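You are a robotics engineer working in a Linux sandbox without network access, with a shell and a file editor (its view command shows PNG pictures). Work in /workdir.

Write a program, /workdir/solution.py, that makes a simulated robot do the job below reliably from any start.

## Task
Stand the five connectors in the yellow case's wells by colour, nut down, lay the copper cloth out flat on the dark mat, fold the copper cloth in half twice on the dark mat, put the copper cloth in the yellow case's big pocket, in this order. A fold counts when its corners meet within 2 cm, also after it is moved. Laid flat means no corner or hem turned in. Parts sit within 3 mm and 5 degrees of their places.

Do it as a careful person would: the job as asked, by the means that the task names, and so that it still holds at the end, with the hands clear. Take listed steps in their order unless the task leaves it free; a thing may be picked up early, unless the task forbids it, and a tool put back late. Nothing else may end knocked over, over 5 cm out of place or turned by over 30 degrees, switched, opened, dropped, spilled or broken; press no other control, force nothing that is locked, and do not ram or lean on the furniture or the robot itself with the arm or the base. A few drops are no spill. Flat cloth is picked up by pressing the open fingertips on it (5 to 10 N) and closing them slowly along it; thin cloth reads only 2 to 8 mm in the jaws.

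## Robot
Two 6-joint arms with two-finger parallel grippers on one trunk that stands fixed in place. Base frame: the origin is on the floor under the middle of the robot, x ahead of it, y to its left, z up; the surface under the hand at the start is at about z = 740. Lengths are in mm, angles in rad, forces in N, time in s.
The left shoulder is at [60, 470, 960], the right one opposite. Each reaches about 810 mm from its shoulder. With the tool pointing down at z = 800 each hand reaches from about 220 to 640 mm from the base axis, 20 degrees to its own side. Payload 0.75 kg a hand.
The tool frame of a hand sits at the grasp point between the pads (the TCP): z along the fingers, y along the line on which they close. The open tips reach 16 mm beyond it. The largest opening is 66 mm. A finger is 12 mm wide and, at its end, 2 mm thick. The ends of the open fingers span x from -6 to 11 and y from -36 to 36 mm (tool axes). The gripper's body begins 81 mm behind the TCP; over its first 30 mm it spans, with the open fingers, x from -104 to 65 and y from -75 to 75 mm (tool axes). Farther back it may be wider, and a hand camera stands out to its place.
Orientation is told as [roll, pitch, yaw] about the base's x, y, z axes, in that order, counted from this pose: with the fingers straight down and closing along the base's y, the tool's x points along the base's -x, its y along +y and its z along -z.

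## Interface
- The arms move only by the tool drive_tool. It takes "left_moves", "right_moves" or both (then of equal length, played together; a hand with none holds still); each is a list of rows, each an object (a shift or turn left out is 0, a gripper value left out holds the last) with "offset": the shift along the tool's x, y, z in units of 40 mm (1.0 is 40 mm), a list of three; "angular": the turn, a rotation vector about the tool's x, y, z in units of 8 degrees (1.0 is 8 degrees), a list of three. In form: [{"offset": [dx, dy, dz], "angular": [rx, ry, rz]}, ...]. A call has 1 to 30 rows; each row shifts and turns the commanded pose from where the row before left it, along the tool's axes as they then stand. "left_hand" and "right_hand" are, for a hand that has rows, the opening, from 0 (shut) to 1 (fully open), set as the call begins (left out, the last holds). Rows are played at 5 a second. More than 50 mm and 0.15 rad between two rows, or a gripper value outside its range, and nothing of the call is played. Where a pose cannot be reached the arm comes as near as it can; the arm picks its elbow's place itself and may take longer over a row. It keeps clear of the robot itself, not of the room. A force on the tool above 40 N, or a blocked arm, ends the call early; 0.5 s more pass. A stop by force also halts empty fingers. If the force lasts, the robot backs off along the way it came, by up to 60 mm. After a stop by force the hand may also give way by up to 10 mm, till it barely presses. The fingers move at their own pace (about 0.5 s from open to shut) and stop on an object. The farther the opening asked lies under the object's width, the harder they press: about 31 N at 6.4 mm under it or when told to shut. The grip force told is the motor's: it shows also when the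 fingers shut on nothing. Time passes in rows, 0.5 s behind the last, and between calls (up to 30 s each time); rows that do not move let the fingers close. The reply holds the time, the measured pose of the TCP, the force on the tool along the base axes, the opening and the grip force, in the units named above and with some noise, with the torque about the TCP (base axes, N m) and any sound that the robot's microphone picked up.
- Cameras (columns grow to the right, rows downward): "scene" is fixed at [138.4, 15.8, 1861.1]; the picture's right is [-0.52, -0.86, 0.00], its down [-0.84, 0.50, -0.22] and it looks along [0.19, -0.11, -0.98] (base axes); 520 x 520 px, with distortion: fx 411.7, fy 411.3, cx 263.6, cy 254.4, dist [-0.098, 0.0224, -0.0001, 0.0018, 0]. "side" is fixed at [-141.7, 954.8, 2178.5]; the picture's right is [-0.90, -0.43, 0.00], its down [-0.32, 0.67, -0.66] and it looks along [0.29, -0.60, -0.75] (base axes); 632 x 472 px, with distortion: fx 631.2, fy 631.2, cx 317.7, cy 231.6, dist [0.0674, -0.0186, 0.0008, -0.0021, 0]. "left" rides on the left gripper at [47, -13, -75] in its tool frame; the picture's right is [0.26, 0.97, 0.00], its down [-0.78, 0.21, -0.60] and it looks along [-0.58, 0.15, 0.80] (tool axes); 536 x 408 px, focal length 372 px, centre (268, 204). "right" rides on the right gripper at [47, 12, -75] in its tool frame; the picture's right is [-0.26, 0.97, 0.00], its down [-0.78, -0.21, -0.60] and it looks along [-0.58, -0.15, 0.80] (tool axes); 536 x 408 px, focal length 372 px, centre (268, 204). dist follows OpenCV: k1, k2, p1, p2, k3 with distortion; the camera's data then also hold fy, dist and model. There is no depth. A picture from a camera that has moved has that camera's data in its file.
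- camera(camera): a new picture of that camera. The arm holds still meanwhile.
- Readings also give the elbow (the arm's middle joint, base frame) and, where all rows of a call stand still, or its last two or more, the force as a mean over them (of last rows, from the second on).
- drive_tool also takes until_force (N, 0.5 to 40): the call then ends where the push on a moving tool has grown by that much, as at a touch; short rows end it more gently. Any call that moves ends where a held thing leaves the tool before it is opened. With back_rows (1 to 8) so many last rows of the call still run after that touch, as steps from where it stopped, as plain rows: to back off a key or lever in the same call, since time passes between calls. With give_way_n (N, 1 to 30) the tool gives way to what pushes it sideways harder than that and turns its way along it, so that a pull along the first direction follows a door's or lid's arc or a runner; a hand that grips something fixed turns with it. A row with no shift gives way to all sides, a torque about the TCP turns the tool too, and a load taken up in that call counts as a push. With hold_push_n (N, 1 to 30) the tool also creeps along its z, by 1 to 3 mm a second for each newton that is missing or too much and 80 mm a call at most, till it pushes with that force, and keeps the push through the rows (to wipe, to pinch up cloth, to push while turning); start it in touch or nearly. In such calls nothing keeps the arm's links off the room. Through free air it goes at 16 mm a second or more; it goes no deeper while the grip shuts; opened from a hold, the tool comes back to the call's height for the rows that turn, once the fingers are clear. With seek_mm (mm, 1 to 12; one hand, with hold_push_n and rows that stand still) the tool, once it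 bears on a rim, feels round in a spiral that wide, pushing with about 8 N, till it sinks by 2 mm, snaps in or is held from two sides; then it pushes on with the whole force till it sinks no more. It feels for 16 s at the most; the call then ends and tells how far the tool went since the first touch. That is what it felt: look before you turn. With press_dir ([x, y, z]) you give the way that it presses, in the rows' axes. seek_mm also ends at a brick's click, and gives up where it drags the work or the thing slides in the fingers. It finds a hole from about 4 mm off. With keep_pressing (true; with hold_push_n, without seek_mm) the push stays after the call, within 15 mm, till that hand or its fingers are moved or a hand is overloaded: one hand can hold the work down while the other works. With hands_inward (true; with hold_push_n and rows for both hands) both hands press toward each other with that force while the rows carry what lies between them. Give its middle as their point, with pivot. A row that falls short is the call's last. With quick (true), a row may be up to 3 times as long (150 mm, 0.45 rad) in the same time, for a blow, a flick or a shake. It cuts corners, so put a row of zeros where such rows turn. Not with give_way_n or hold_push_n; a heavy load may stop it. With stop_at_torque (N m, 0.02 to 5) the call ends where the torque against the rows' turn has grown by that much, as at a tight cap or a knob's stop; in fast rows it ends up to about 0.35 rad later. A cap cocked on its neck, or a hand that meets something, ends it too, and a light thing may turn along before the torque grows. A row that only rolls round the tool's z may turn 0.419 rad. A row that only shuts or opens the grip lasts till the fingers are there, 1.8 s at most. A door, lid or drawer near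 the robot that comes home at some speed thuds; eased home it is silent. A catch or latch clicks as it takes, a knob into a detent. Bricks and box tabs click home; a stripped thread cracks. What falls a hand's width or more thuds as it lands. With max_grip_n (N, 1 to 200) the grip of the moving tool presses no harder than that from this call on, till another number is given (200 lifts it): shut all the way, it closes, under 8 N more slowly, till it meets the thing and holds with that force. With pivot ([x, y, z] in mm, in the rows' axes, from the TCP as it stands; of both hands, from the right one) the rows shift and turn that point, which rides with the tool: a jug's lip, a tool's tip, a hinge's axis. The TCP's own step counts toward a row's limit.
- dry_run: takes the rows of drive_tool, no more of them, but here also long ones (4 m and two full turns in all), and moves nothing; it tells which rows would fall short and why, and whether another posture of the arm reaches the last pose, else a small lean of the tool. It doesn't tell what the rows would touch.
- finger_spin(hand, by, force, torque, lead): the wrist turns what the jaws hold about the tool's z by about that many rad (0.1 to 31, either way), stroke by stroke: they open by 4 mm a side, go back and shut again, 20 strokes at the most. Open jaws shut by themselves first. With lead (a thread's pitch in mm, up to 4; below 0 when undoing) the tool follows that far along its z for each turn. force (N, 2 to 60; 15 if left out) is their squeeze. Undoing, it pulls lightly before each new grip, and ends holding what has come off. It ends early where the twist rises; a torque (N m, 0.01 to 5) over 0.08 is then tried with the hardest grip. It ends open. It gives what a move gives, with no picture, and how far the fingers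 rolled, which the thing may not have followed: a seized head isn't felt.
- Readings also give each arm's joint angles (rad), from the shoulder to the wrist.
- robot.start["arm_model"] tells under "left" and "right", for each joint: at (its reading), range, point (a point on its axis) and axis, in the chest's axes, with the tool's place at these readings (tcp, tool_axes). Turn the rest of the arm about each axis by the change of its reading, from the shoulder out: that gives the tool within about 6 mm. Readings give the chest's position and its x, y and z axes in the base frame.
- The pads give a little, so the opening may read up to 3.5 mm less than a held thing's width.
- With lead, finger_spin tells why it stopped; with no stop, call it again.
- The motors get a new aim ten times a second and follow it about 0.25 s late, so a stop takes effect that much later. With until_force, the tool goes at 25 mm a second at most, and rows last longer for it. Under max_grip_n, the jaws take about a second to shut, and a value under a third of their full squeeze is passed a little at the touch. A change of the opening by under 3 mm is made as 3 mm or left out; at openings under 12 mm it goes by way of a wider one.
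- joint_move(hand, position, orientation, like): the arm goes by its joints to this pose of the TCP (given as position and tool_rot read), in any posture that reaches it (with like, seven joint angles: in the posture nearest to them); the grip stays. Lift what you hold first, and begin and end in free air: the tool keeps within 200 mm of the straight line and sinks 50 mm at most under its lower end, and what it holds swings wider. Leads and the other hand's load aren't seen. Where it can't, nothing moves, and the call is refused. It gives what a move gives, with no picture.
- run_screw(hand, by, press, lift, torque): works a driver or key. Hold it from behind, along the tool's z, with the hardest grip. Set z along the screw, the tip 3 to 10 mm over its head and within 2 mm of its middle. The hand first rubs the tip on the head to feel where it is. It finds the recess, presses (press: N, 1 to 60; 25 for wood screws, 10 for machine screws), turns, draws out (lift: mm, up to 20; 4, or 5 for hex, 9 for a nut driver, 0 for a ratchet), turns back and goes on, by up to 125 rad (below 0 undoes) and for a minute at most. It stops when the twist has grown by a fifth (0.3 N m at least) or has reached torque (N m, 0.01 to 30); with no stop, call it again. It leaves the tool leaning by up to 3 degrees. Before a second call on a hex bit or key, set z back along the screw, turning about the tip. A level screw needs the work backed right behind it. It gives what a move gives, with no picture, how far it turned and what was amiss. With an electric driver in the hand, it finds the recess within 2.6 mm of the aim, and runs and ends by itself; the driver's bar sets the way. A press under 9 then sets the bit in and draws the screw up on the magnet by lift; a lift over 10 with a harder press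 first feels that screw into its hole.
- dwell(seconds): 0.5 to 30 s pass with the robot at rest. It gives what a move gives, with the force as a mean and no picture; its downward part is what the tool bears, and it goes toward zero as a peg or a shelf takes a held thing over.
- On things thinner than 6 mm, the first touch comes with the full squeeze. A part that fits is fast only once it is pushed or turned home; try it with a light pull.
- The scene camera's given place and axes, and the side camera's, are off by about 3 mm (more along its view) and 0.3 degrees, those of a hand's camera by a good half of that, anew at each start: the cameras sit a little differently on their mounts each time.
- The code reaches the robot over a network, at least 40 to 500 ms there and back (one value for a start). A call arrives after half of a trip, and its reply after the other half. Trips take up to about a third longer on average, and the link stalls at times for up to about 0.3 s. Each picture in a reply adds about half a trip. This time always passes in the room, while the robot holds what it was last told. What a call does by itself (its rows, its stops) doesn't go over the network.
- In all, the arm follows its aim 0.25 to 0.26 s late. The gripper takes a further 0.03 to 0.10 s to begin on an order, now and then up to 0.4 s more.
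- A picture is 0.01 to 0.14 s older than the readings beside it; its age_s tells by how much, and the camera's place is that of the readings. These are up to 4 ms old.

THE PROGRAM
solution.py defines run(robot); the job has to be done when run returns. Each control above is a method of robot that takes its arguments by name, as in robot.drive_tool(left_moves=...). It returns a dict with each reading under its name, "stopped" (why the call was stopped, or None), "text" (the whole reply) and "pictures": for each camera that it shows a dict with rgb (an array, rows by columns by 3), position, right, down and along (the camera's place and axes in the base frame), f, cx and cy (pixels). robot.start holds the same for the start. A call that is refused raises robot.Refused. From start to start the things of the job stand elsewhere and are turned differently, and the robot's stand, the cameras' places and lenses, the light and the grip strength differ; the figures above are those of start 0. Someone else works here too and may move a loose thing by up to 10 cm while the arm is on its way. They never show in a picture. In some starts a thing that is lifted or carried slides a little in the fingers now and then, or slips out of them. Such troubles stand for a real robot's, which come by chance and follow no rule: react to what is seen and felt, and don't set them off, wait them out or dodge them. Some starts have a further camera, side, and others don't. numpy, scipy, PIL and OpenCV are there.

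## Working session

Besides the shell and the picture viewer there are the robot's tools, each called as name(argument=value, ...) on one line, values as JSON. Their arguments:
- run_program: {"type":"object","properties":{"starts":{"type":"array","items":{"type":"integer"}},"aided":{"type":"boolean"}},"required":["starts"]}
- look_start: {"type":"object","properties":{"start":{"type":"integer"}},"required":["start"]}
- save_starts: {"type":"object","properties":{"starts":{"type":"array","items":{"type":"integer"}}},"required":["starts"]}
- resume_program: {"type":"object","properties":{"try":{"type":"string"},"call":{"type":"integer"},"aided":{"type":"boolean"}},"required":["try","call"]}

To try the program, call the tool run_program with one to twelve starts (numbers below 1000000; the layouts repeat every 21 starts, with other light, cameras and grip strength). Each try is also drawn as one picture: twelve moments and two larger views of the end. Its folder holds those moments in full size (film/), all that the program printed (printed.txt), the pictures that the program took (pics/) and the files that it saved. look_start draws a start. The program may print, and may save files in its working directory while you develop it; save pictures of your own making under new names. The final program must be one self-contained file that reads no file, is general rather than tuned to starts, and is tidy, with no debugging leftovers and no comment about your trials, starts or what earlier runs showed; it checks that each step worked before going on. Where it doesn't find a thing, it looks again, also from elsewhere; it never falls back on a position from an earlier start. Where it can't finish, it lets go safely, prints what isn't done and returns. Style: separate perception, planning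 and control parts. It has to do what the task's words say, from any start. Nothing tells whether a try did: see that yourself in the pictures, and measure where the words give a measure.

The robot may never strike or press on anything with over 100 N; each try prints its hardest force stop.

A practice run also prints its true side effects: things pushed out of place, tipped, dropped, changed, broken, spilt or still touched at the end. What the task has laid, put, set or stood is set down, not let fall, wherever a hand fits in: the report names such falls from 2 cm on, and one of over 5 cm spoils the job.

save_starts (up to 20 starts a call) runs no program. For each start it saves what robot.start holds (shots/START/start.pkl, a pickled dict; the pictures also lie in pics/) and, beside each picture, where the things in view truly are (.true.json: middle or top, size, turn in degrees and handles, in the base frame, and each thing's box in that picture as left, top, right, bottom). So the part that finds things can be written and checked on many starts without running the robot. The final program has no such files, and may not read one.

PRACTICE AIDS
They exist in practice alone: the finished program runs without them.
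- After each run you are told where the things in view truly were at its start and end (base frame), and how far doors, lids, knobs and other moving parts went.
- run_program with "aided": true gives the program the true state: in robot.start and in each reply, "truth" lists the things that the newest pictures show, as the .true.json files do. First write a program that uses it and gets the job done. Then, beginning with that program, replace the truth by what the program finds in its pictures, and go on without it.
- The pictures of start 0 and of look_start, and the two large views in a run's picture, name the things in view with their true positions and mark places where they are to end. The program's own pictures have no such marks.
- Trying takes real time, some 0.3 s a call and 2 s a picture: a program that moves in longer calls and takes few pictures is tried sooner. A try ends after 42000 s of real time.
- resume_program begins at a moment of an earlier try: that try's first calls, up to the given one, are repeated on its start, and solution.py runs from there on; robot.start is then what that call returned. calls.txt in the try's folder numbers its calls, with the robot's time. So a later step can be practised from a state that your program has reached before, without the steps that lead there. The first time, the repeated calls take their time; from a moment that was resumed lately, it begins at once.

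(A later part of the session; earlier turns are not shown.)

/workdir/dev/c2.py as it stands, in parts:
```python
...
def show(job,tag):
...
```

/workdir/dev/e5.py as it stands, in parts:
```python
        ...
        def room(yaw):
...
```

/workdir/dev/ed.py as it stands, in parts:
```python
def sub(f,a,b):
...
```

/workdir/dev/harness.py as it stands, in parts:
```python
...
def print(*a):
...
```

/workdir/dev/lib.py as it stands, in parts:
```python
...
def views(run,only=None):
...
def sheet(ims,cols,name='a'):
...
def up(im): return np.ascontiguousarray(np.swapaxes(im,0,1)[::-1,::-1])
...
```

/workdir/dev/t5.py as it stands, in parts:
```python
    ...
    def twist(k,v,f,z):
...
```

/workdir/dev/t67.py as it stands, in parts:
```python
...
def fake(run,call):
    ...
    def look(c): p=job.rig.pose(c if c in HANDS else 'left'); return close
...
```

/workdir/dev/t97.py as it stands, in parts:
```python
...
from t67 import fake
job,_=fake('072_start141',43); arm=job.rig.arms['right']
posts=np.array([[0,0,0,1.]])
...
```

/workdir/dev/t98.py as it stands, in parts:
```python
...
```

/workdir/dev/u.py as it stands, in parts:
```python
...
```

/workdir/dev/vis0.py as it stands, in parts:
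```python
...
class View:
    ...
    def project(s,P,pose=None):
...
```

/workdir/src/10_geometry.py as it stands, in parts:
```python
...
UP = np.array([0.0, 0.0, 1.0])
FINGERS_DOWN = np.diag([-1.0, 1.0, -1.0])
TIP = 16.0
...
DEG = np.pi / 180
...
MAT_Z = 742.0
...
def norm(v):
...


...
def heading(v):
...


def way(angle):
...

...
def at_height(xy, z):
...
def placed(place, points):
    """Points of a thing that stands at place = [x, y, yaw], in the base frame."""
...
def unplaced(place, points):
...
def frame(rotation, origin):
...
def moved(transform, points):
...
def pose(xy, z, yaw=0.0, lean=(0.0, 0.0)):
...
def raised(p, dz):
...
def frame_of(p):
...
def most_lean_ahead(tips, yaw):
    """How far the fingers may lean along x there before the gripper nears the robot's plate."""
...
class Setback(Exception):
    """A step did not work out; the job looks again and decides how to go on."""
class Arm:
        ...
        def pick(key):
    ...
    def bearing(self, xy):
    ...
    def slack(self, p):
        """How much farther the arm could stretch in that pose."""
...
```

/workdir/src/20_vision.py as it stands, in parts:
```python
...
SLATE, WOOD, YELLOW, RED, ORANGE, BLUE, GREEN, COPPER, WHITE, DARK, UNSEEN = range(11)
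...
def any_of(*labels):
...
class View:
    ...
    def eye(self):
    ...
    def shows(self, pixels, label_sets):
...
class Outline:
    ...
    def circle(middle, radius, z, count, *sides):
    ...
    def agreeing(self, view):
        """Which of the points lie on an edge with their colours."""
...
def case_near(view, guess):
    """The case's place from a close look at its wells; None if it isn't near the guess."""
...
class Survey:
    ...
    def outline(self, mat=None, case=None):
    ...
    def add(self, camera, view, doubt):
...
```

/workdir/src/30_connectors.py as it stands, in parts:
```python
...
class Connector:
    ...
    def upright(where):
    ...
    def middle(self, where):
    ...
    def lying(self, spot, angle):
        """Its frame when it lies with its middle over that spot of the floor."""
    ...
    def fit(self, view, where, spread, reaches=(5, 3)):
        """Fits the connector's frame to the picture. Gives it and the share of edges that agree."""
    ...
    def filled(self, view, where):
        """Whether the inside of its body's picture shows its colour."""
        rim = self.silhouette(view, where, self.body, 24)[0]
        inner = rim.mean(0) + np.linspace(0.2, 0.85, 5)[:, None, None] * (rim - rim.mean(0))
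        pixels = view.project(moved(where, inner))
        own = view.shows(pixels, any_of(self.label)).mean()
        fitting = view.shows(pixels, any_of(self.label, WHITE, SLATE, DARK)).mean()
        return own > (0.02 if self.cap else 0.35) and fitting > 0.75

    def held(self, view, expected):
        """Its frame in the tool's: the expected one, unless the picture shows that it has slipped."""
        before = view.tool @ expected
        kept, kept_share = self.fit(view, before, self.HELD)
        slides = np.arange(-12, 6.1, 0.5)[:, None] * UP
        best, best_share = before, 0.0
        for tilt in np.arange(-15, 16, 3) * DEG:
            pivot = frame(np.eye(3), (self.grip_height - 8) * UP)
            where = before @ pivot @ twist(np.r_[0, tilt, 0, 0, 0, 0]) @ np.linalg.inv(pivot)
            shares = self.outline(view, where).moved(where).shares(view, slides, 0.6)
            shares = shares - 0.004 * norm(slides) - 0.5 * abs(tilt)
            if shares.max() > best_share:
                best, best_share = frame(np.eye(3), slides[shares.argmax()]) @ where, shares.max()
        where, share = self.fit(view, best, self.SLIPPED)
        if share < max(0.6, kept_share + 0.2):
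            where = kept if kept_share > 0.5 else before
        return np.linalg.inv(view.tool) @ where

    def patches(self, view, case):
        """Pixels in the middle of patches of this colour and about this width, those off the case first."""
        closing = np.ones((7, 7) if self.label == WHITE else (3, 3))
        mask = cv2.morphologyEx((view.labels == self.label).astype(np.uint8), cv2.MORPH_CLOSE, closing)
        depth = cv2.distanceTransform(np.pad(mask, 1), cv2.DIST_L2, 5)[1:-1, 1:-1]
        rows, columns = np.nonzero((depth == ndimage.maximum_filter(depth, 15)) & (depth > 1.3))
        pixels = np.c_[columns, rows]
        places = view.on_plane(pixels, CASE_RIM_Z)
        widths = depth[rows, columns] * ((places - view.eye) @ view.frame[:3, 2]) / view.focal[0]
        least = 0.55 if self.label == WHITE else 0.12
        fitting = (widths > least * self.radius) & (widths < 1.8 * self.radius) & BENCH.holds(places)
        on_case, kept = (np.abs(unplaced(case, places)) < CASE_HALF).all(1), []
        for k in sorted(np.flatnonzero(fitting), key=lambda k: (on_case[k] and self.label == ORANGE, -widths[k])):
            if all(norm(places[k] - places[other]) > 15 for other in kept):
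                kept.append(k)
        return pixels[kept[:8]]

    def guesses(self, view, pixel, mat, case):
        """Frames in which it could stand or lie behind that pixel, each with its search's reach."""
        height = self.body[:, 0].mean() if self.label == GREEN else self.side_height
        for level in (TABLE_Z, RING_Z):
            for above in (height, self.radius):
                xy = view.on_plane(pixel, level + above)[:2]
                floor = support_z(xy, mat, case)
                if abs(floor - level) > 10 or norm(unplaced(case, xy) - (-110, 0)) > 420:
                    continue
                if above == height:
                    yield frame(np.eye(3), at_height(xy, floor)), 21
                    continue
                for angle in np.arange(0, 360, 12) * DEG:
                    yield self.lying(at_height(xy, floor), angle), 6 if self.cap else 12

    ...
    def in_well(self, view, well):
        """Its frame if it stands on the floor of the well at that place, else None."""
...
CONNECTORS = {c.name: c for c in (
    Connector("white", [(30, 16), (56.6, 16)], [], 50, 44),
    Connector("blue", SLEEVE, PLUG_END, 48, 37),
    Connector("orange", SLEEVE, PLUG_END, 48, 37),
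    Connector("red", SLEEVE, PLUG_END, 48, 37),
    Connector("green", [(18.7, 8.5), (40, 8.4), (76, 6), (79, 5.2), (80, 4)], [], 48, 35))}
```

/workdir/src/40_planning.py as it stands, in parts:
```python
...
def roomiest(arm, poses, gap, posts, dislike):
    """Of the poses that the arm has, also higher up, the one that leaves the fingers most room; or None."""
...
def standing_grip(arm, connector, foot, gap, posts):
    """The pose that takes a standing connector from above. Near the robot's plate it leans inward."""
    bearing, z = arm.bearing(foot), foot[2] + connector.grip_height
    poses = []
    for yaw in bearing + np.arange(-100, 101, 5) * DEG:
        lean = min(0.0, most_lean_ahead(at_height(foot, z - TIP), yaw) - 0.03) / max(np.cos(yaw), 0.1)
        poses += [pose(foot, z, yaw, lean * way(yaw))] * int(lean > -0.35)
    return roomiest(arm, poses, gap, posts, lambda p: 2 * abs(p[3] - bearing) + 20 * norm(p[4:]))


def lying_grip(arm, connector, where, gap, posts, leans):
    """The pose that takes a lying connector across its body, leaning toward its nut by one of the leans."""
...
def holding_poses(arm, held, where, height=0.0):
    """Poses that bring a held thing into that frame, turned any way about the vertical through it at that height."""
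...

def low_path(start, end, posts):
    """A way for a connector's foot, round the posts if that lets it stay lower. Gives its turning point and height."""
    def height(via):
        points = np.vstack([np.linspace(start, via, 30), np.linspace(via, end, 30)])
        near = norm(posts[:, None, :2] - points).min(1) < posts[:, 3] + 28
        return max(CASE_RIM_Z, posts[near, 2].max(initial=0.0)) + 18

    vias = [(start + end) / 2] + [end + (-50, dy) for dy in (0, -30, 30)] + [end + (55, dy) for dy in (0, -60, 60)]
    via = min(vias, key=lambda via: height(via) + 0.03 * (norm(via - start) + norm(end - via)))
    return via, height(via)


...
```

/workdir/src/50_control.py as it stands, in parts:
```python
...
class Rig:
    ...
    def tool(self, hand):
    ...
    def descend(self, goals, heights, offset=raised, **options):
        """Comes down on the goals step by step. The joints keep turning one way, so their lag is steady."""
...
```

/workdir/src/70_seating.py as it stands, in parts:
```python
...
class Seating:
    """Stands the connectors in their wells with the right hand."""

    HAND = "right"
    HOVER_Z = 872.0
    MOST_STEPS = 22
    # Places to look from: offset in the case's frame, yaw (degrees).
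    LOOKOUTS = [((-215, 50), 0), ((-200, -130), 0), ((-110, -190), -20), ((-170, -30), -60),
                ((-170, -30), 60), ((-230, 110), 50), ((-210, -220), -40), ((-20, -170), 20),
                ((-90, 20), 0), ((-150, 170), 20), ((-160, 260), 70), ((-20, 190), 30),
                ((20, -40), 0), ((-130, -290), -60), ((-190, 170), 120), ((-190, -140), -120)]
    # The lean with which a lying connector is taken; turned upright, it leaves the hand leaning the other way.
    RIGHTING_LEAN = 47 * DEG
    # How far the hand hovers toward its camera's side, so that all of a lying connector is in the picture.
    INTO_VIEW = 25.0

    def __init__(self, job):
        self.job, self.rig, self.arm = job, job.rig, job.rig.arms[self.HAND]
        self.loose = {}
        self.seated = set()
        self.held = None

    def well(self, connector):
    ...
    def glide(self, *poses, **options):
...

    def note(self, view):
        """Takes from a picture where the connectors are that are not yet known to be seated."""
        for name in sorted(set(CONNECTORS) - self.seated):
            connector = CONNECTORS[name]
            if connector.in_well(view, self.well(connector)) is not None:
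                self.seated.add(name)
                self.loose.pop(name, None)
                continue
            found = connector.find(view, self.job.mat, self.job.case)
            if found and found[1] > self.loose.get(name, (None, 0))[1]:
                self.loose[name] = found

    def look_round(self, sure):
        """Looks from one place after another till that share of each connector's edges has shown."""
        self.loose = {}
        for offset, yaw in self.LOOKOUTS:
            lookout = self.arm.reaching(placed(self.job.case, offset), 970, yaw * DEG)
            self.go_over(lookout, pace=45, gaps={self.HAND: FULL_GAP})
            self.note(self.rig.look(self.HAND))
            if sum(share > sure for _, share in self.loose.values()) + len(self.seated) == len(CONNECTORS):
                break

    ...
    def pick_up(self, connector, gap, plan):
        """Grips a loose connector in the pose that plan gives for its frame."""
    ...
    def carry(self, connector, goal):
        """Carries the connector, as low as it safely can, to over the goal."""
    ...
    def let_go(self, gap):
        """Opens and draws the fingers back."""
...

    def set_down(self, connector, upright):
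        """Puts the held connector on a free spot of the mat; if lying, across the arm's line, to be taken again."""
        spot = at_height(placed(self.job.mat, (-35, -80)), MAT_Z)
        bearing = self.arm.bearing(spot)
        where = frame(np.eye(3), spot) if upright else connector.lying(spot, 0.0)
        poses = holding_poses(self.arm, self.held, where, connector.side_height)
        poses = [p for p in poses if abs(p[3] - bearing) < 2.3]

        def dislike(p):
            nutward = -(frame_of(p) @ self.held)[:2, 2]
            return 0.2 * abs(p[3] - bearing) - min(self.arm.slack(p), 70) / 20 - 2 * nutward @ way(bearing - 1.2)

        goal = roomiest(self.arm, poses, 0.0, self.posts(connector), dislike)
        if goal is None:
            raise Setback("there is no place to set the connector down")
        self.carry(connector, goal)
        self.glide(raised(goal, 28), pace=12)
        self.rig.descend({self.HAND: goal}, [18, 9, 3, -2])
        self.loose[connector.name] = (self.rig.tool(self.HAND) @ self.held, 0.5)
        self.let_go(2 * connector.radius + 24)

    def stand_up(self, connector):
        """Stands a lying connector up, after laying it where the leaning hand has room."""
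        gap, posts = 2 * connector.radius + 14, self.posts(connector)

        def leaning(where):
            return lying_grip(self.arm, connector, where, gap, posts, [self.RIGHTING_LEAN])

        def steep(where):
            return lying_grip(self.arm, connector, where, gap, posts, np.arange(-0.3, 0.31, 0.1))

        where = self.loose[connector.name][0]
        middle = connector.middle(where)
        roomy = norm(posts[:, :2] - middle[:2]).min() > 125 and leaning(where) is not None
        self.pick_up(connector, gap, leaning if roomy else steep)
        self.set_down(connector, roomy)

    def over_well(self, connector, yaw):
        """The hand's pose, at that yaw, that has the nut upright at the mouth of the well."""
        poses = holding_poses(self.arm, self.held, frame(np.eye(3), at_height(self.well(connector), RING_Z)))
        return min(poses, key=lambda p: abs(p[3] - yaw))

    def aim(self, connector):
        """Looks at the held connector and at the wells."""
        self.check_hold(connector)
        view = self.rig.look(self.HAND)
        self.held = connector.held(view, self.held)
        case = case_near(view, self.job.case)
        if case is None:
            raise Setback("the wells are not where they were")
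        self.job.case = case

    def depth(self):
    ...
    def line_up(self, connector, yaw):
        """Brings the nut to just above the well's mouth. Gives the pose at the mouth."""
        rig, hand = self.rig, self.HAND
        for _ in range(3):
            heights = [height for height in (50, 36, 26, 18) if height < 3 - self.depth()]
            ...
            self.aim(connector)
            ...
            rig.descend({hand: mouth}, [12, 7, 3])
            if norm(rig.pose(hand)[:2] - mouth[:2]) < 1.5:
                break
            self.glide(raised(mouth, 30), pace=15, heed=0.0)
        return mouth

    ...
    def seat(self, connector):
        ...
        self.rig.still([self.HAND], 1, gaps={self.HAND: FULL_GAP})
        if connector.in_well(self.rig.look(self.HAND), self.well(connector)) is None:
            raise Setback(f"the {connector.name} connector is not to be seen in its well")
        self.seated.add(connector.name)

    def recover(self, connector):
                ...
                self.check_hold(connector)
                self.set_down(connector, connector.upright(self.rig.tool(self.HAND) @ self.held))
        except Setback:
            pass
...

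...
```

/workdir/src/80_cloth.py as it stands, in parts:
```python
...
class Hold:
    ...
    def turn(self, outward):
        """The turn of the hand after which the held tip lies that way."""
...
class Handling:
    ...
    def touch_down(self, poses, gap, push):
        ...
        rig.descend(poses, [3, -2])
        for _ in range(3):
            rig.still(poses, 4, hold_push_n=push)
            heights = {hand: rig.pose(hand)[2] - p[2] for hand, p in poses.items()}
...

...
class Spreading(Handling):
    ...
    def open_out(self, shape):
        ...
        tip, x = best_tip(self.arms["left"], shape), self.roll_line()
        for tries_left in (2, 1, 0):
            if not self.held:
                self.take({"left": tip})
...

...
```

```bash
cd /workdir/dev; cat ed.py; cat > p1.py <<'EOF'
from ed import sub
sub('30_connectors','''        own = view.shows(pixels, any_of(self.label)).mean()
''','''        own = view.shows(pixels, any_of(self.label)).mean()
        if self.label == WHITE:
            own = (view.shows(pixels, any_of(WHITE, SLATE)) & (view.pick(view.light, pixels, 0) > 1.3)).mean()
''')
sub('30_connectors','''        before = view.tool @ expected
        kept, kept_share = self.fit(view, before, self.HELD)
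        slides = np.arange(-12, 6.1, 0.5)[:, None] * UP
        best, best_share = before, 0.0
        for tilt in np.arange(-15, 16, 3) * DEG:
            pivot = frame(np.eye(3), (self.grip_height - 8) * UP)
            where = before @ pivot @ twist(np.r_[0, tilt, 0, 0, 0, 0]) @ np.linalg.inv(pivot)
            shares = self.outline(view, where).moved(where).shares(view, slides, 0.6)
            shares = shares - 0.004 * norm(slides) - 0.5 * abs(tilt)
            if shares.max() > best_share:
                best, best_share = frame(np.eye(3), slides[shares.argmax()]) @ where, shares.max()
        where, share = self.fit(view, best, self.SLIPPED)
        if share < max(0.6, kept_share + 0.2):
            where = kept if kept_share > 0.5 else before
        return np.linalg.inv(view.tool) @ where
''','''        before = view.tool @ expected
        kept, kept_share = self.fit(view, before, self.HELD)
        slides = np.mgrid[-10:10.1:1, 0:1, -6:24.1:1].reshape(3, -1).T @ view.tool[:3, :3].T
        pivot = view.tool @ frame(np.eye(3), 8 * UP)
        best, best_share = before, 0.0
        for tilt in np.arange(-66, 67, 3) * DEG if kept_share < 0.7 else []:
            where = pivot @ twist(np.r_[0, tilt, 0, 0, 0, 0]) @ np.linalg.inv(pivot) @ before
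            shares = self.outline(view, where).moved(where).shares(view, slides, 0.7)
            shares = shares - 0.004 * norm(slides) - 0.15 * abs(tilt)
            if shares.max() > best_share:
                best, best_share = frame(np.eye(3), slides[shares.argmax()]) @ where, shares.max()
        where, share = self.fit(view, best, self.SLIPPED)
        print('      kept %.2f best %.2f fit %.2f'%(kept_share,best_share,share),(np.linalg.inv(view.tool)@where)[:3,3].round(1),((np.linalg.inv(view.tool)@where)[:2,2]/DEG).round())
        if share < max(0.6, kept_share + 0.2):
            where = kept if kept_share > 0.5 else before
        return np.linalg.inv(view.tool) @ where
''')
EOF
python3 p1.py; sed -i 's/        w,sh=c.fit.*/        t0=time.time(); print(s,v.call,name,h,t,end=""); c.held(v,held)/' t98.py; python3 t98.py | awk '{k=$0; sub(/.*kept /,"",k); if (k+0<0.7 && $0~/kept/) print}'
```

```text
def sub(f,a,b):
    f='/workdir/src/'+f; s=open(f).read(); assert s.count(a)==1,(f,a,s.count(a)); open(f,'w').write(s.replace(a,b))Traceback (most recent call last):
  File "/workdir/dev/p1.py", line 2, in <module>
    sub('30_connectors','''        own = view.shows(pixels, any_of(self.label)).mean()
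    ~~~^^^^^^^^^^^^^^^^^^^^^^^^^^^^^^^^^^^^^^^^^^^^^^^^^^^^^^^^^^^^^^^^^^^^^^^^^^^^^^^
    ''','''        own = view.shows(pixels, any_of(self.label)).mean()
    ^^^^^^^^^^^^^^^^^^^^^^^^^^^^^^^^^^^^^^^^^^^^^^^^^^^^^^^^^^^^^^^^^^
            if self.label == WHITE:
            ^^^^^^^^^^^^^^^^^^^^^^^
                own = (view.shows(pixels, any_of(WHITE, SLATE)) & (view.pick(view.light, pixels, 0) > 1.3)).mean()
                ^^^^^^^^^^^^^^^^^^^^^^^^^^^^^^^^^^^^^^^^^^^^^^^^^^^^^^^^^^^^^^^^^^^^^^^^^^^^^^^^^^^^^^^^^^^^^^^^^^
    ''')
    ^^^^
  File "/workdir/dev/ed.py", line 2, in sub
    f='/workdir/src/'+f; s=open(f).read(); assert s.count(a)==1,(f,a,s.count(a)); open(f,'w').write(s.replace(a,b))
                           ~~~~^^^
FileNotFoundError: [Errno 2] No such file or directory: '/workdir/src/30_connectors'
```

```bash
cd /workdir/dev; sed -i "s#f='/workdir/src/'+f;#f='/workdir/src/'+f.removesuffix('.py')+'.py';#" ed.py; python3 p1.py;  time python3 t98.py | awk '{k=$0; sub(/.*kept /,"",k); if (k+0<0.7 && $0~/kept/) print}'
```

```text
133 95 blue [-0.7, -0.4, 47.3] [0, 0]      kept 0.61 best 0.78 fit 0.61 [-0.4 -0.4 47.7] [-1. -0.]
133 101 blue [-0.7, -0.5, 47.3] [0, 0]      kept 0.56 best 0.77 fit 0.59 [-0.7 -0.6 48. ] [-1. -0.]
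133 107 blue [-0.7, -0.8, 47.7] [0, 0]      kept 0.62 best 0.74 fit 0.63 [ 1.1 -0.9 48.2] [-3.  0.]
133 134 orange [1.2, 0.3, 49.4] [0, 0]      kept 0.67 best 0.80 fit 0.68 [ 1.9  0.2 49.2] [-1.  0.]
133 221 red [-1.5, -0.6, 47.6] [-1, 0]      kept 0.65 best 0.65 fit 0.66 [-1.4 -0.7 48.3] [-1.  0.]
135 83 blue [-7.4, -1.7, 46.4] [8, 0]      kept 0.61 best 0.74 fit 0.66 [-6.5 -1.4 46.1] [ 7. -0.]
135 90 blue [-7.6, -1.7, 47.6] [8, 0]      kept 0.56 best 0.71 fit 0.63 [-6.1 -1.4 46.9] [ 7. -0.]
135 116 orange [-14.8, -0.1, 45.5] [17, 0]      kept 0.14 best 0.70 fit 0.51 [-17.1  -1.   43.6] [16. -0.]
135 144 red [-0.9, -0.5, 47.2] [-1, 0]      kept 0.65 best 0.70 fit 0.49 [-2.3 -0.6 47.3] [1. 0.]
135 172 green [-4.7, 0.0, 46.7] [5, 0]      kept 0.35 best 0.82 fit 0.82 [-1.1  0.4 43.5] [ 5. -0.]
138 176 red [-0.1, 0.1, 48.4] [0, 0]      kept 0.52 best 0.74 fit 0.67 [ 1.6  0.5 47.1] [-1. -0.]
141 105 orange [-2.0, 0.0, 47.5] [2, 0]      kept 0.32 best 0.78 fit 0.72 [-3.2  1.  50.4] [-1. -0.]
141 129 red [-2.7, 1.4, 47.9] [0, 0]      kept 0.65 best 0.72 fit 0.63 [-2.8  1.3 48.1] [-0. -0.]
141 154 green [-10.2, 0.1, 46.1] [13, 0]      kept 0.18 best 0.44 fit 0.42 [-7.9 -0.  66.5] [1. 0.]
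141 161 green [-10.2, 0.1, 46.1] [13, 0]      kept 0.08 best 0.32 fit 0.44 [30.9  0.6 57.3] [-37.  -0.]
141 268 green [-0.9, 1.1, 46.9] [0, 0]      kept 0.55 best 0.89 fit 0.83 [ 0.2  1.6 45.1] [ 1. -0.]
168 174 red [-1.4, -0.2, 48.0] [0, 0]      kept 0.59 best 0.72 fit 0.73 [-0.2 -0.  47.4] [-0.  0.]
169 98 blue [-7.6, 1.2, 46.7] [8, 0]      kept 0.65 best 0.79 fit 0.67 [-8.1  1.  48.2] [ 8. -0.]
169 124 orange [-0.4, 1.6, 46.1] [0, 0]      kept 0.55 best 0.80 fit 0.62 [-1.9  1.2 47.5] [1. 0.]
169 149 red [-1.0, 1.3, 47.2] [0, 0]      kept 0.60 best 0.71 fit 0.54 [-1.8  1.2 46.7] [ 1. -0.]
169 177 green [-0.5, 0.1, 47.0] [0, 0]      kept 0.00 best 0.43 fit 0.42 [ 1.9 -0.4 40.8] [ 3. -0.]
170 150 red [0.2, 0.0, 47.0] [0, 0]      kept 0.48 best 0.62 fit 0.56 [-0.3 -0.9 47.9] [2. 0.]
170 196 green [-0.3, -0.0, 47.6] [0, 0]      kept 0.25 best 0.80 fit 0.87 [ 1.8 -0.5 46.2] [2. 0.]
171 56 white [-0.6, 1.0, 49.4] [0, 0]      kept 0.67 best 0.96 fit 0.85 [ 0.6  1.3 48.5] [-0.  0.]
171 96 blue [0.1, -1.2, 48.0] [0, 0]      kept 0.59 best 0.80 fit 0.61 [ 0.4 -1.4 48.3] [-1.  0.]
171 102 blue [0.1, -1.7, 48.7] [0, 0]      kept 0.60 best 0.79 fit 0.61 [ 0.5 -1.9 48.8] [-1.  0.]
172 83 blue [-0.7, 1.0, 46.8] [0, 0]      kept 0.59 best 0.76 fit 0.60 [-1.   0.6 48.1] [-1. -0.]
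172 89 blue [-0.7, 1.0, 46.8] [0, 0]      kept 0.49 best 0.71 fit 0.45 [-3.5  0.3 47.6] [2. 0.]
172 95 blue [-0.8, 1.3, 46.8] [0, 0]      kept 0.58 best 0.74 fit 0.48 [-3.3  0.7 47.8] [2. 0.]
172 132 orange [-0.2, -0.1, 47.4] [0, 0]      kept 0.18 best 0.73 fit 0.75 [-1.7  0.7 49.4] [-3.  0.]
172 160 red [-1.9, 0.9, 48.1] [-1, 0]      kept 0.66 best 0.74 fit 0.70 [-1.8  1.  48.4] [-1.  0.]
173 154 red [-11.6, 1.3, 46.2] [14, 0]      kept 0.58 best 0.88 fit 0.84 [-12.6   1.   47.7] [13. -0.]
173 181 green [-3.6, -1.2, 48.4] [4, 0]      kept 0.53 best 0.83 fit 0.72 [-2.7 -0.9 47. ] [5. 0.]
174 89 blue [-2.6, 1.1, 47.5] [0, 0]      kept 0.61 best 0.78 fit 0.65 [-2.6  1.  47.6] [-0.  0.]
174 117 orange [1.0, -2.0, 47.6] [0, 0]      kept 0.60 best 0.78 fit 0.60 [-1.2 -2.7 48.7] [1. 0.]
174 150 red [-3.4, 1.1, 47.4] [0, 0]      kept 0.62 best 0.70 fit 0.63 [-3.5  1.1 47.8] [-0. -0.]
175 98 blue [1.1, 0.3, 46.6] [0, 0]      kept 0.68 best 0.80 fit 0.72 [ 1.8  0.  46.6] [-1.  0.]
175 125 orange [0.4, -0.1, 47.3] [0, 0]      kept 0.38 best 0.72 fit 0.49 [-0.7 -0.5 45.4] [-0. -0.]
175 179 green [-0.3, 0.4, 46.2] [0, 0]      kept 0.63 best 0.85 fit 0.72 [ 0.4  0.9 45.4] [ 0. -0.]
real	0m25.266s
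user	0m25.023s
sys	0m0.343s
```

```bash
cd /workdir/dev; cat > t99.py <<'EOF'
from lib import *
import re
ims=[]
for s,call,name,h,t in ((169,177,'green',[-0.5,0.1,47.0],0),(141,154,'green',[-10.2,0.1,46.1],13),(135,116,'orange',[-14.8,-0.1,45.5],17),(175,125,'orange',[0.4,-0.1,47.3],0)):
    v=views('072_start%d'%s,lambda d:d['call']==call)[0]; c=CONNECTORS[name]
    held=frame(turn([0,-np.arcsin(t*DEG),0])@FINGERS_DOWN,h); w=v.tool@held
    o=c.outline(v,w).moved(w); im=np.ascontiguousarray(np.clip(v.rgb*1.3,0,255).astype(np.uint8)); ok=o.agreeing(v)
    for p,k in zip(v.project(o.points),ok): cv2.circle(im,tuple(int(x) for x in p),1,(0,255,255) if k else (255,0,255),-1)
    ims.append(im); pal=np.array([[60,60,90],[120,80,40],[220,200,0],[255,0,0],[255,128,0],[0,0,255],[0,200,0],[190,100,60],[255,255,255],[0,0,0],[0,0,0]]); ims.append(pal[v.labels])
sheet(ims,4)
EOF
python3 t99.py; tail -3 lib.py
```

```text
    px=v.project(o.points); c=np.rint(px.mean(0) if centre is None else centre); im=crop(v.rgb*1.4,c-.5,r,s); ok=o.agreeing(v)
    for p,k in zip(px,ok): cv2.circle(im,tuple(np.rint((p-c+r+.5)*s-.5).astype(int)),1,(0,255,255) if k else (255,0,255),-1)
    return im
```

View /workdir/pics/a.png

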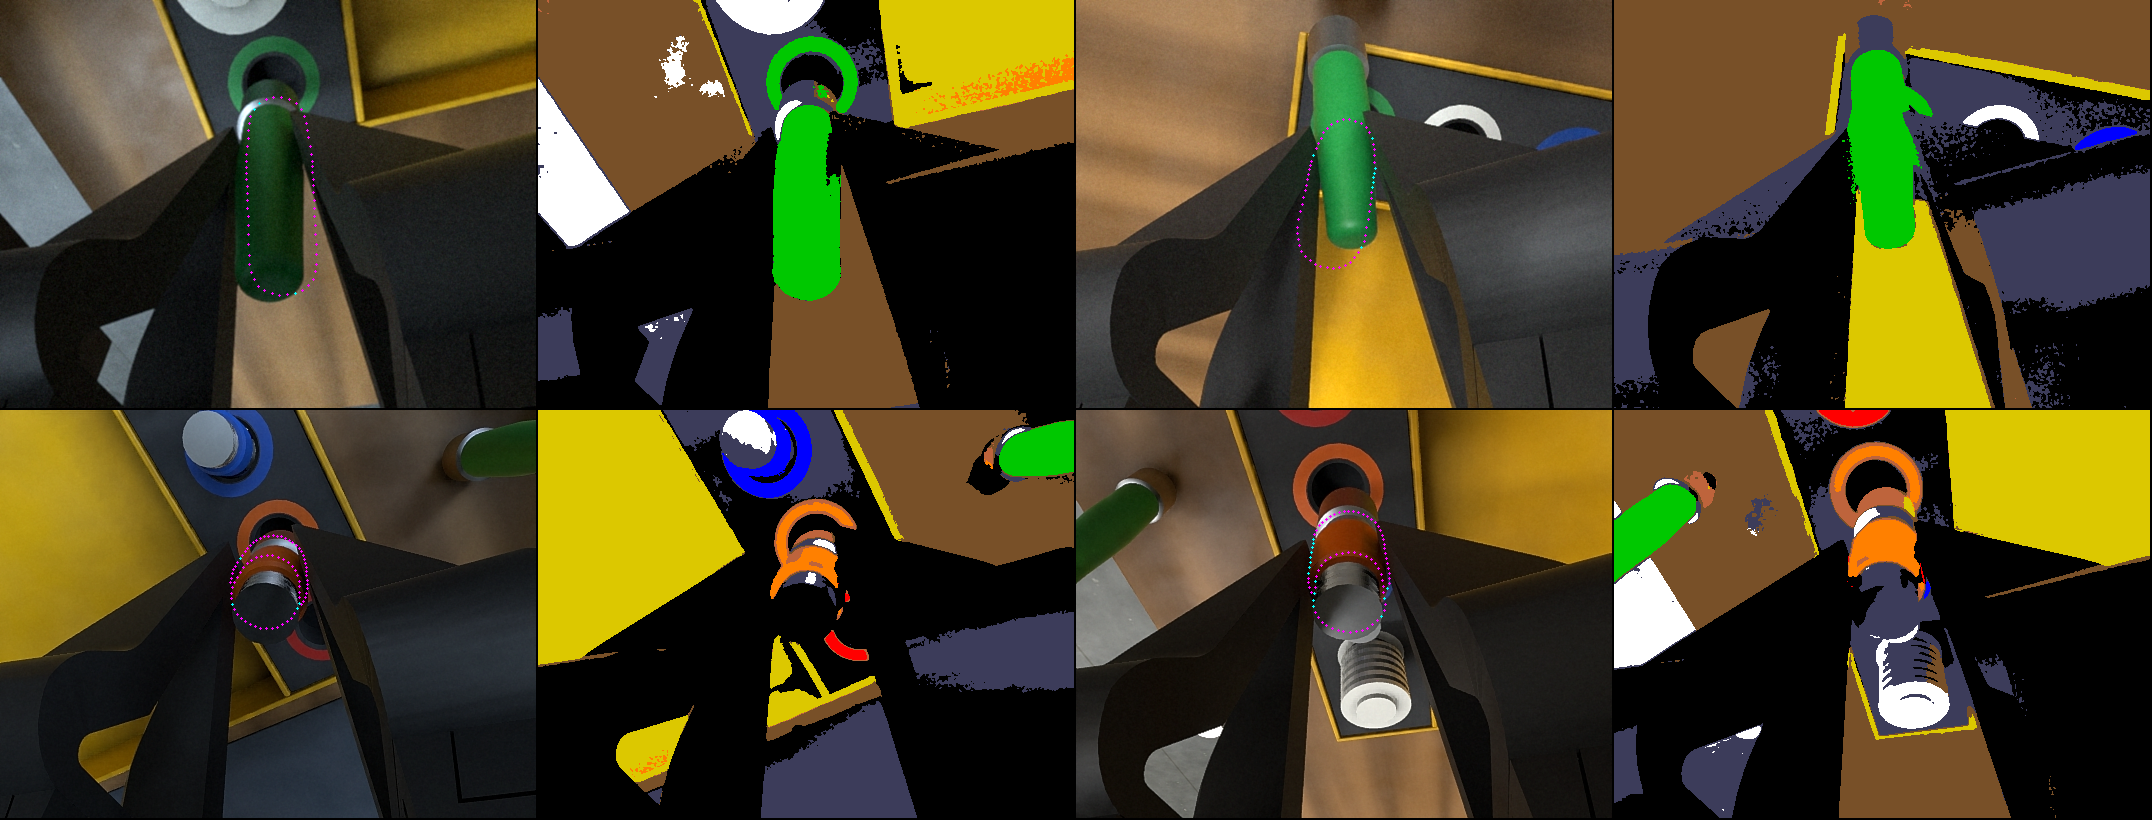

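```bash
cd /workdir/dev; cat > p2.py <<'EOF'
from ed import sub
s=open('/workdir/src/30_connectors.py').read()
a=s.index('    def held(self, view, expected):'); b=s.index('    def patches(')
s=s[:a]+'''    def held(self, view, expected):
        """Its frame in the tool's: the expected one, unless the picture shows that it has slipped."""
        before = view.tool @ expected
        kept, kept_share = self.fit(view, before, self.HELD)
        slides = np.mgrid[-9:9.1:1.5, -3:3.1:1.5, -6:24.1:1.5].reshape(3, -1).T @ view.tool[:3, :3].T
        pads = view.tool @ frame(np.eye(3), 8 * UP)
        best, best_share = before, 0.0
        for tilt in np.arange(-64, 65, 4) * DEG if kept_share < 0.6 else []:
            where = pads @ twist(np.r_[0, tilt, 0, 0, 0, 0]) @ np.linalg.inv(pads) @ before
            shares = self.outline(view, where).moved(where).shares(view, slides, 0.9)
            shares = shares - 0.004 * norm(slides) - 0.15 * abs(tilt)
            if shares.max() > best_share:
                best, best_share = frame(np.eye(3), slides[shares.argmax()]) @ where, shares.max()
        where, share = self.fit(view, best, self.SLIPPED)
        print('      kept %.2f best %.2f fit %.2f'%(kept_share,best_share,share),(np.linalg.inv(view.tool)@where)[:3,3].round(1),((np.linalg.inv(view.tool)@where)[:2,2]/DEG).round())
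        if share < max(0.55, kept_share + 0.2):
            where = kept if kept_share > 0.5 else before
        return np.linalg.inv(view.tool) @ where

'''+s[b:]
open('/workdir/src/30_connectors.py','w').write(s)
EOF
python3 p2.py;  time python3 t98.py | awk '{k=$0; sub(/.*kept /,"",k); if (k+0<0.6 && $0~/kept/) print}'
```

```text
133 101 blue [-0.7, -0.5, 47.3] [0, 0]      kept 0.56 best 0.80 fit 0.60 [-0.7 -0.7 48.1] [-1. -0.]
135 90 blue [-7.6, -1.7, 47.6] [8, 0]      kept 0.56 best 0.73 fit 0.62 [-6.1 -1.4 47. ] [ 7. -0.]
135 116 orange [-14.8, -0.1, 45.5] [17, 0]      kept 0.14 best 0.73 fit 0.59 [-16.1  -0.5  42.9] [16. -0.]
135 172 green [-4.7, 0.0, 46.7] [5, 0]      kept 0.35 best 0.82 fit 0.82 [-1.1  0.4 43.5] [ 5. -0.]
138 176 red [-0.1, 0.1, 48.4] [0, 0]      kept 0.52 best 0.78 fit 0.66 [ 1.5  0.4 47.2] [-1. -0.]
141 105 orange [-2.0, 0.0, 47.5] [2, 0]      kept 0.32 best 0.82 fit 0.68 [-3.7  1.2 49. ] [ 1. -0.]
141 154 green [-10.2, 0.1, 46.1] [13, 0]      kept 0.18 best 0.66 fit 0.58 [17.4  2.2 58.7] [-15.  -0.]
141 161 green [-10.2, 0.1, 46.1] [13, 0]      kept 0.08 best 0.42 fit 0.40 [ 0.3  0.1 71. ] [-11.   0.]
141 268 green [-0.9, 1.1, 46.9] [0, 0]      kept 0.55 best 0.92 fit 0.82 [ 0.2  1.5 45.3] [ 1. -0.]
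168 174 red [-1.4, -0.2, 48.0] [0, 0]      kept 0.59 best 0.72 fit 0.68 [-0.1  0.  47.2] [-0.  0.]
169 124 orange [-0.4, 1.6, 46.1] [0, 0]      kept 0.55 best 0.82 fit 0.51 [-2.1  1.3 46.6] [2. 0.]
169 177 green [-0.5, 0.1, 47.0] [0, 0]      kept 0.00 best 0.85 fit 0.73 [-1.7 -2.5 46. ] [1. 0.]
170 150 red [0.2, 0.0, 47.0] [0, 0]      kept 0.48 best 0.74 fit 0.60 [ 3.5 -1.1 49.5] [-4. -0.]
170 196 green [-0.3, -0.0, 47.6] [0, 0]      kept 0.25 best 0.82 fit 0.87 [ 2.  -0.6 47.3] [1. 0.]
171 96 blue [0.1, -1.2, 48.0] [0, 0]      kept 0.59 best 0.79 fit 0.65 [ 2.5 -1.6 48.8] [-4.  0.]
172 83 blue [-0.7, 1.0, 46.8] [0, 0]      kept 0.59 best 0.77 fit 0.59 [ 0.1  0.1 49.7] [-3. -0.]
172 89 blue [-0.7, 1.0, 46.8] [0, 0]      kept 0.49 best 0.76 fit 0.59 [-0.1 -0.4 49.5] [-4.  0.]
172 95 blue [-0.8, 1.3, 46.8] [0, 0]      kept 0.58 best 0.77 fit 0.46 [-4.   0.7 47.6] [3. 0.]
172 132 orange [-0.2, -0.1, 47.4] [0, 0]      kept 0.18 best 0.80 fit 0.71 [-2.3  0.9 47.9] [-1.  0.]
173 154 red [-11.6, 1.3, 46.2] [14, 0]      kept 0.58 best 0.92 fit 0.71 [-15.2   0.7  46.3] [17.  0.]
173 181 green [-3.6, -1.2, 48.4] [4, 0]      kept 0.53 best 0.85 fit 0.72 [-2.7 -0.9 47. ] [5. 0.]
175 125 orange [0.4, -0.1, 47.3] [0, 0]      kept 0.38 best 0.83 fit 0.67 [-1.4 -1.  47.8] [-1. -0.]
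real	0m24.077s
user	0m23.628s
sys	0m0.353s
```

```bash
cd /workdir/dev; cat > p3.py <<'EOF'
from ed import sub
import re
s=open('/workdir/src/30_connectors.py').read()
s=re.sub(r"        print\('      kept.*\n","",s); open('/workdir/src/30_connectors.py','w').write(s)
sub('30_connectors','''"""Its frame in the tool's: the expected one, unless the picture shows that it has slipped."""''','''"""Its frame in the tool's: the expected one, unless it is seen to have slipped. None if it doesn't show."""''')
sub('30_connectors','''        if share < max(0.55, kept_share + 0.2):
''','''        if kept_share < 0.3 and max(share, best_share) < 0.55:
            return None
        if share < max(0.55, kept_share + 0.2):
''')
sub('30_connectors','''                if abs(floor - level) > 10 or norm(unplaced(case, xy) - (-110, 0)) > 420:
''','''                if abs(floor - level) > 10 or (np.abs(unplaced(case, xy) - (-70, 70)) > (260, 420)).any():
''')
sub('40_planning','''        lean = min(0.0, most_lean_ahead(at_height(foot, z - TIP), yaw) - 0.03) / max(np.cos(yaw), 0.1)
        poses += [pose(foot, z, yaw, lean * way(yaw))] * int(lean > -0.35)
''','''        lean = min(0.0, 1.2 * most_lean_ahead(at_height(foot, z - TIP), yaw) - 0.02) / max(np.cos(yaw), 0.1)
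        poses += [pose(foot, z, yaw, lean * way(yaw))] * int(lean > -0.62)
''')
sub('70_seating','''    MOST_STEPS = 22
''','''    MOST_STEPS = 36
''')
sub('70_seating','''    # The lean with which a lying''','''    # Places on the mat for setting a connector down, the best first.
    SPARE_PLACES = [(-35, -80), (-35, 55), (70, -40)]
    # The lean with which a lying''')
sub('70_seating','''    def note(self, view):
        """Takes from a picture where the connectors are that are not yet known to be seated."""
        for name in sorted(set(CONNECTORS) - self.seated):
            connector = CONNECTORS[name]
            if connector.in_well(view, self.well(connector)) is not None:
''','''    def look(self):
        """A picture from the hand. If it shows the wells, it also tells where the case has slid to."""
        view = self.rig.look(self.HAND)
        case = case_near(view, self.job.case)
        if case is not None:
            self.job.case = case
        return view, case is not None

    def note(self, view):
        """Takes from a picture where the connectors are that are not yet known to be seated."""
        for name in sorted(set(CONNECTORS) - self.seated):
            connector = CONNECTORS[name]
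            if connector.in_well(view, self.well(connector)) is not None:
''')
sub('70_seating','''            self.note(self.rig.look(self.HAND))
''','''            self.note(self.look()[0])
''')
sub('70_seating','''        spot = at_height(placed(self.job.mat, (-35, -80)), MAT_Z)
''','''        posts = self.posts(connector)
        spots = at_height(placed(self.job.mat, self.SPARE_PLACES), MAT_Z)
        spot = max(spots, key=lambda spot: min(norm(posts[:, :2] - spot[:2]).min(), self.ROOM + 10))
''')
sub('70_seating','''        goal = roomiest(self.arm, poses, 0.0, self.posts(connector), dislike)
''','''        goal = roomiest(self.arm, poses, 0.0, posts, dislike)
''')
sub('70_seating','''.min() > 125 and''','''.min() > self.ROOM and''')
sub('70_seating','''    RIGHTING_LEAN = 47 * DEG
''','''    RIGHTING_LEAN, ROOM = 47 * DEG, 115.0
''')
sub('70_seating','''        view = self.rig.look(self.HAND)
        self.held = connector.held(view, self.held)
        case = case_near(view, self.job.case)
        if case is None:
            raise Setback("the wells are not where they were")
        self.job.case = case
''','''        view, wells_show = self.look()
        held = connector.held(view, self.held)
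        self.held = self.held if held is None else held
        if held is None or (view.tool @ held)[2, 2] < np.cos(14 * DEG):
            raise Setback(f"the {connector.name} connector has turned in the fingers")
        if not wells_show:
            raise Setback("the wells are not where they were")
''')
sub('70_seating','''        for _ in range(3):
            heights = [height''','''        for tries_left in (2, 1, 0):
            heights = [height''')
sub('70_seating','''            if norm(rig.pose(hand)[:2] - mouth[:2]) < 1.5:
                break''','''            if norm(rig.pose(hand)[:2] - mouth[:2]) < 1.5 or not tries_left:
                break''')
sub('70_seating','''        if connector.in_well(self.rig.look(self.HAND), self.well(connector)) is None:
''','''        view = self.look()[0]
        if connector.in_well(view, self.well(connector)) is None:
''')
sub('70_seating','''                self.set_down(connector, connector.upright(self.rig.tool(self.HAND) @ self.held))
''','''                self.set_down(connector, self.held[2, 2] < -0.65)
''')
EOF
python3 p3.py; cat > t100.py <<'EOF'
from t67 import *
import lib
job,_=fake('072_start141',43); arm=job.rig.arms['right']; c=CONNECTORS['white']
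posts=np.array([[0,0,0,1.]])
for y in (-250,-400,-550,-700):
    print(y,[('-' if (p:=standing_grip(arm,c,np.array([x,y,740.]),50,posts)) is None else '%d/%d'%(p[3]/DEG,norm(p[4:])/DEG)) for x in (195,205,215,225,235,245)])
S=Seating(job)
for mat in ((430,-80),(430,20),(480,-80),(480,20)):
  for sp in S.SPARE_PLACES:
    out=[]
    for name in ('white','green','red'):
        c=CONNECTORS[name]; spot=np.r_[np.add(mat,sp),742.]; b=arm.bearing(spot)
        w0=c.lying(np.array([330.,-560,740]),1.0); g=lying_grip(arm,c,w0,34,posts,[0.0]); held=np.linalg.inv(frame_of(g))@w0
        def put(held,upright):
            where=frame(np.eye(3),spot) if upright else c.lying(spot,0.0)
            ps=[p for p in holding_poses(arm,held,where,c.side_height) if abs(p[3]-b)<2.3]
            return roomiest(arm,ps,0.0,posts,lambda p:0.2*abs(p[3]-b)-min(arm.slack(p),70)/20-2*(-(frame_of(p)@held)[:2,2])@way(b-1.2))
        p=put(held,False); w=frame_of(p)@held
        ok=[lying_grip(arm,c,c.lying(spot,heading(w[:2,2])+d),2*c.radius+14,posts,[S.RIGHTING_LEAN]) is not None for d in (-.6,-.3,0,.3,.6)]
        g=lying_grip(arm,c,w,2*c.radius+14,posts,[S.RIGHTING_LEAN]); q=g is not None and put(np.linalg.inv(frame_of(g))@w,True) is not None
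        out.append((name[0],int(heading(-w[:2,2])/DEG),''.join(str(int(k)) for k in ok),q,standing_grip(arm,c,spot,40,posts) is not None))
    print(mat,sp,out)
EOF
python3 t100.py; python3 t97.py | head -6
```

```text
-250 ['3/30', '1/23', '0/16', '3/10', '1/3', '19/0']
-400 ['2/30', '0/23', '0/17', '3/10', '1/3', '20/0']
-550 ['0/30', '-3/24', '-2/17', '0/10', '0/3', '-23/0']
-700 ['0/30', '-2/24', '-1/17', '0/10', '-2/3', '-21/0']
(430, -80) (-35, -80) [('w', -29, '11111', True, True), ('g', -29, '11111', True, True), ('r', -29, '11111', True, True)]
(430, -80) (-35, 55) [('w', -20, '01111', True, True), ('g', -20, '01111', True, True), ('r', -20, '01111', True, True)]
(430, -80) (70, -40) [('w', -35, '01111', True, True), ('g', -35, '01111', True, True), ('r', -35, '01111', True, True)]
(430, 20) (-35, -80) [('w', -24, '11111', True, True), ('g', -24, '11111', True, True), ('r', -24, '11111', True, True)]
240 [460.0, -116.0, 758.0] fit 0.8208955223880597 [ 445.65 -108.22  758.01] agree 0.19718309859154928 labels [96  0  0  0  0  0  0  0 24  0  0] light [1.21 1.47 1.81] find True
258 [460.0, -116.0, 758.0] fit 0.8939393939393939 [ 445.19 -107.93  758.51] agree 0.20588235294117646 labels [92  0  0  0  0  0  0  0 28  0  0] light [1.24 1.46 2.03] find True
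276 [460.0, -116.0, 758.0] fit 0.8923076923076924 [ 444.78 -107.63  758.77] agree 0.17391304347826086 labels [53  0  0  0  0  0  0  0 67  0  0] light [1.39 1.61 2.09] find True
279 [460.0, -116.0, 758.0] fit 0.9166666666666666 [ 446.18 -108.65  758.23] agree 0.13333333333333333 labels [105   0   0   0   0   0   0   0  15   0   0] light [1.21 1.44 1.72] find True
295 [460.0, -116.0, 758.0] fit 0.9090909090909091 [ 444.92 -108.07  758.63] agree 0.19117647058823528 labels [51  0  0  0  0  0  0  0 69  0  0] light [1.37 1.61 2.16] find True
298 [460.0, -116.0, 758.0] fit 0.38461538461538464 [ 447.01 -110.4   757.61] agree 0.13333333333333333 labels [97  0  0  0  0  0  0  0 23  0  0] light [1.32 1.52 1.87] find FalseTraceback (most recent call last):
  File "/workdir/dev/t100.py", line 18, in <module>
    p=put(held,False); w=frame_of(p)@held
                         ~~~~~~~~^^^
  File "<string>", line 133, in frame_of
TypeError: 'NoneType' object is not subscriptable
```

```bash
cd /workdir/dev; cat > p4.py <<'EOF'
from ed import sub
s=open('/workdir/src/70_seating.py').read()
a=s.index('    def set_down(self, connector, upright):'); b=s.index('    def over_well(')
s=s[:a]+'''    def spare_pose(self, connector, upright):
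        """The pose that has the held connector on a free spot of the mat; if lying, so that it can be stood up."""
        posts = self.posts(connector)
        spots = at_height(placed(self.job.mat, self.SPARE_PLACES), MAT_Z)
        for spot in sorted(spots, key=lambda spot: -min(norm(posts[:, :2] - spot[:2]).min(), self.ROOM)):
            where = frame(np.eye(3), spot) if upright else connector.lying(spot, 0.0)
            goal = resting_pose(self.arm, connector, self.held, where, posts)
            if goal is not None:
                return goal
        raise Setback("there is no place to set the connector down")

    def set_down(self, connector, upright):
        goal = self.spare_pose(connector, upright)
        self.carry(connector, goal)
        self.glide(raised(goal, 28), pace=12)
        self.rig.descend({self.HAND: goal}, [18, 9, 3, -2])
        self.loose[connector.name] = (self.rig.tool(self.HAND) @ self.held, 0.5)
        self.let_go(2 * connector.radius + 24)

    def stand_up(self, connector):
        """Stands a lying connector up, after laying it where the leaning hand has room."""
        gap, posts = 2 * connector.radius + 14, self.posts(connector)

        def leaning(where):
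            return lying_grip(self.arm, connector, where, gap, posts, [self.RIGHTING_LEAN])

        def steep(where):
            return lying_grip(self.arm, connector, where, gap, posts, np.arange(-0.4, 0.41, 0.1))

        where = self.loose[connector.name][0]
        if norm(posts[:, :2] - connector.middle(where)[:2]).min() < self.ROOM or leaning(where) is None:
            self.pick_up(connector, gap, steep)
            self.set_down(connector, False)
        self.pick_up(connector, gap, leaning)
        self.set_down(connector, True)

'''+s[b:]
open('/workdir/src/70_seating.py','w').write(s)
sub('70_seating','[(-35, -80), (-35, 55), (70, -40)]','[(-35, -80), (-35, 45), (80, -110), (-60, -10)]')
sub('70_seating','47 * DEG, 115.0','47 * DEG, 120.0')
sub('40_planning','''def low_path(''','''def resting_pose(arm, connector, held, where, posts):
    """The pose that sets a held connector down in that frame, turned so that a lying one is across the arm's line."""
    bearing = arm.bearing(connector.middle(where))
    poses = [p for p in holding_poses(arm, held, where, connector.side_height) if abs(p[3] - bearing) < 2.3]

    def dislike(p):
        nutward = -(frame_of(p) @ held)[:2, 2]
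        return 0.2 * abs(p[3] - bearing) - min(arm.slack(p), 70) / 20 - 2 * nutward @ way(bearing - 1.2)

    return roomiest(arm, poses, 0.0, posts, dislike)


def low_path(''')
EOF
python3 p4.py; cat > t100.py <<'EOF'
from t67 import *
import lib
job,_=fake('072_start141',43); arm=job.rig.arms['right']; c=CONNECTORS['white']
posts=np.array([[0,0,0,1.]])
S=Seating(job)
for mat in ((430,-80),(430,20),(480,-80),(480,20)):
  for sp in S.SPARE_PLACES:
    out=[]
    for name in ('white','green'):
        c=CONNECTORS[name]; spot=np.r_[np.add(mat,sp),742.]; b=arm.bearing(spot)
        w0=c.lying(np.array([330.,-560,740]),1.0); g=lying_grip(arm,c,w0,34,posts,[0.0]); held=np.linalg.inv(frame_of(g))@w0
        put=lambda held,up:resting_pose(arm,c,held,frame(np.eye(3),spot) if up else c.lying(spot,0.0),posts)
        p=put(held,False)
        if p is None: out.append(None); continue
        w=frame_of(p)@held
        ok=[lying_grip(arm,c,c.lying(spot,heading(w[:2,2])+d),2*c.radius+14,posts,[S.RIGHTING_LEAN]) is not None for d in (-.6,-.3,0,.3,.6)]
        g=lying_grip(arm,c,w,2*c.radius+14,posts,[S.RIGHTING_LEAN]); q=g is not None and put(np.linalg.inv(frame_of(g))@w,True) is not None
        out.append((name[0],int(heading(-w[:2,2])/DEG),''.join(str(int(k)) for k in ok),q,standing_grip(arm,c,spot,40,posts) is not None))
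    print(mat,sp,out)
c=CONNECTORS['red']
for x in (200,215,230,250,280):
    print(x,[''.join('01'[lying_grip(arm,c,c.lying(np.array([x,y,740.]),a),34,posts,np.arange(-.4,.41,.1)) is not None] for a in np.arange(0,360,30)*DEG) for y in (-300,-500,-650)])
EOF
python3 t100.py
```

```text
(430, -80) (-35, -80) [('w', -29, '11111', True, True), ('g', -29, '11111', True, True)]
(430, -80) (-35, 45) [('w', -20, '01111', True, True), ('g', -20, '01111', True, True)]
(430, -80) (80, -110) [('w', -45, '11111', True, True), ('g', -45, '11111', True, True)]
(430, -80) (-60, -10) [('w', -24, '11111', True, True), ('g', -24, '11111', True, True)]
(430, 20) (-35, -80) [('w', -24, '11111', True, True), ('g', -24, '11111', True, True)]
(430, 20) (-35, 45) [None, None]
(430, 20) (80, -110) [('w', -34, '00111', True, True), ('g', -34, '00111', True, True)]
(430, 20) (-60, -10) [('w', -15, '01111', True, True), ('g', -15, '01111', True, True)]
(480, -80) (-35, -80) [('w', -35, '11111', True, True), ('g', -35, '11111', True, True)]
(480, -80) (-35, 45) [('w', -24, '01111', True, True), ('g', -24, '01111', True, True)]
(480, -80) (80, -110) [('w', -45, '01111', True, True), ('g', -45, '01111', True, True)]
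(480, -80) (-60, -10) [('w', -29, '11111', True, True), ('g', -29, '11111', True, True)]
(480, 20) (-35, -80) [('w', -29, '01111', True, True), ('g', -29, '01111', True, True)]
(480, 20) (-35, 45) [None, None]
(480, 20) (80, -110) [None, None]
(480, 20) (-60, -10) [None, None]
200 ['000000000000', '000000000000', '000000000000']
215 ['111011111011', '111011111011', '111011111011']
230 ['111011111011', '111011111011', '111011111011']
250 ['111111111111', '111111111111', '111111111111']
280 ['111111111111', '111111111111', '111111111111']
```

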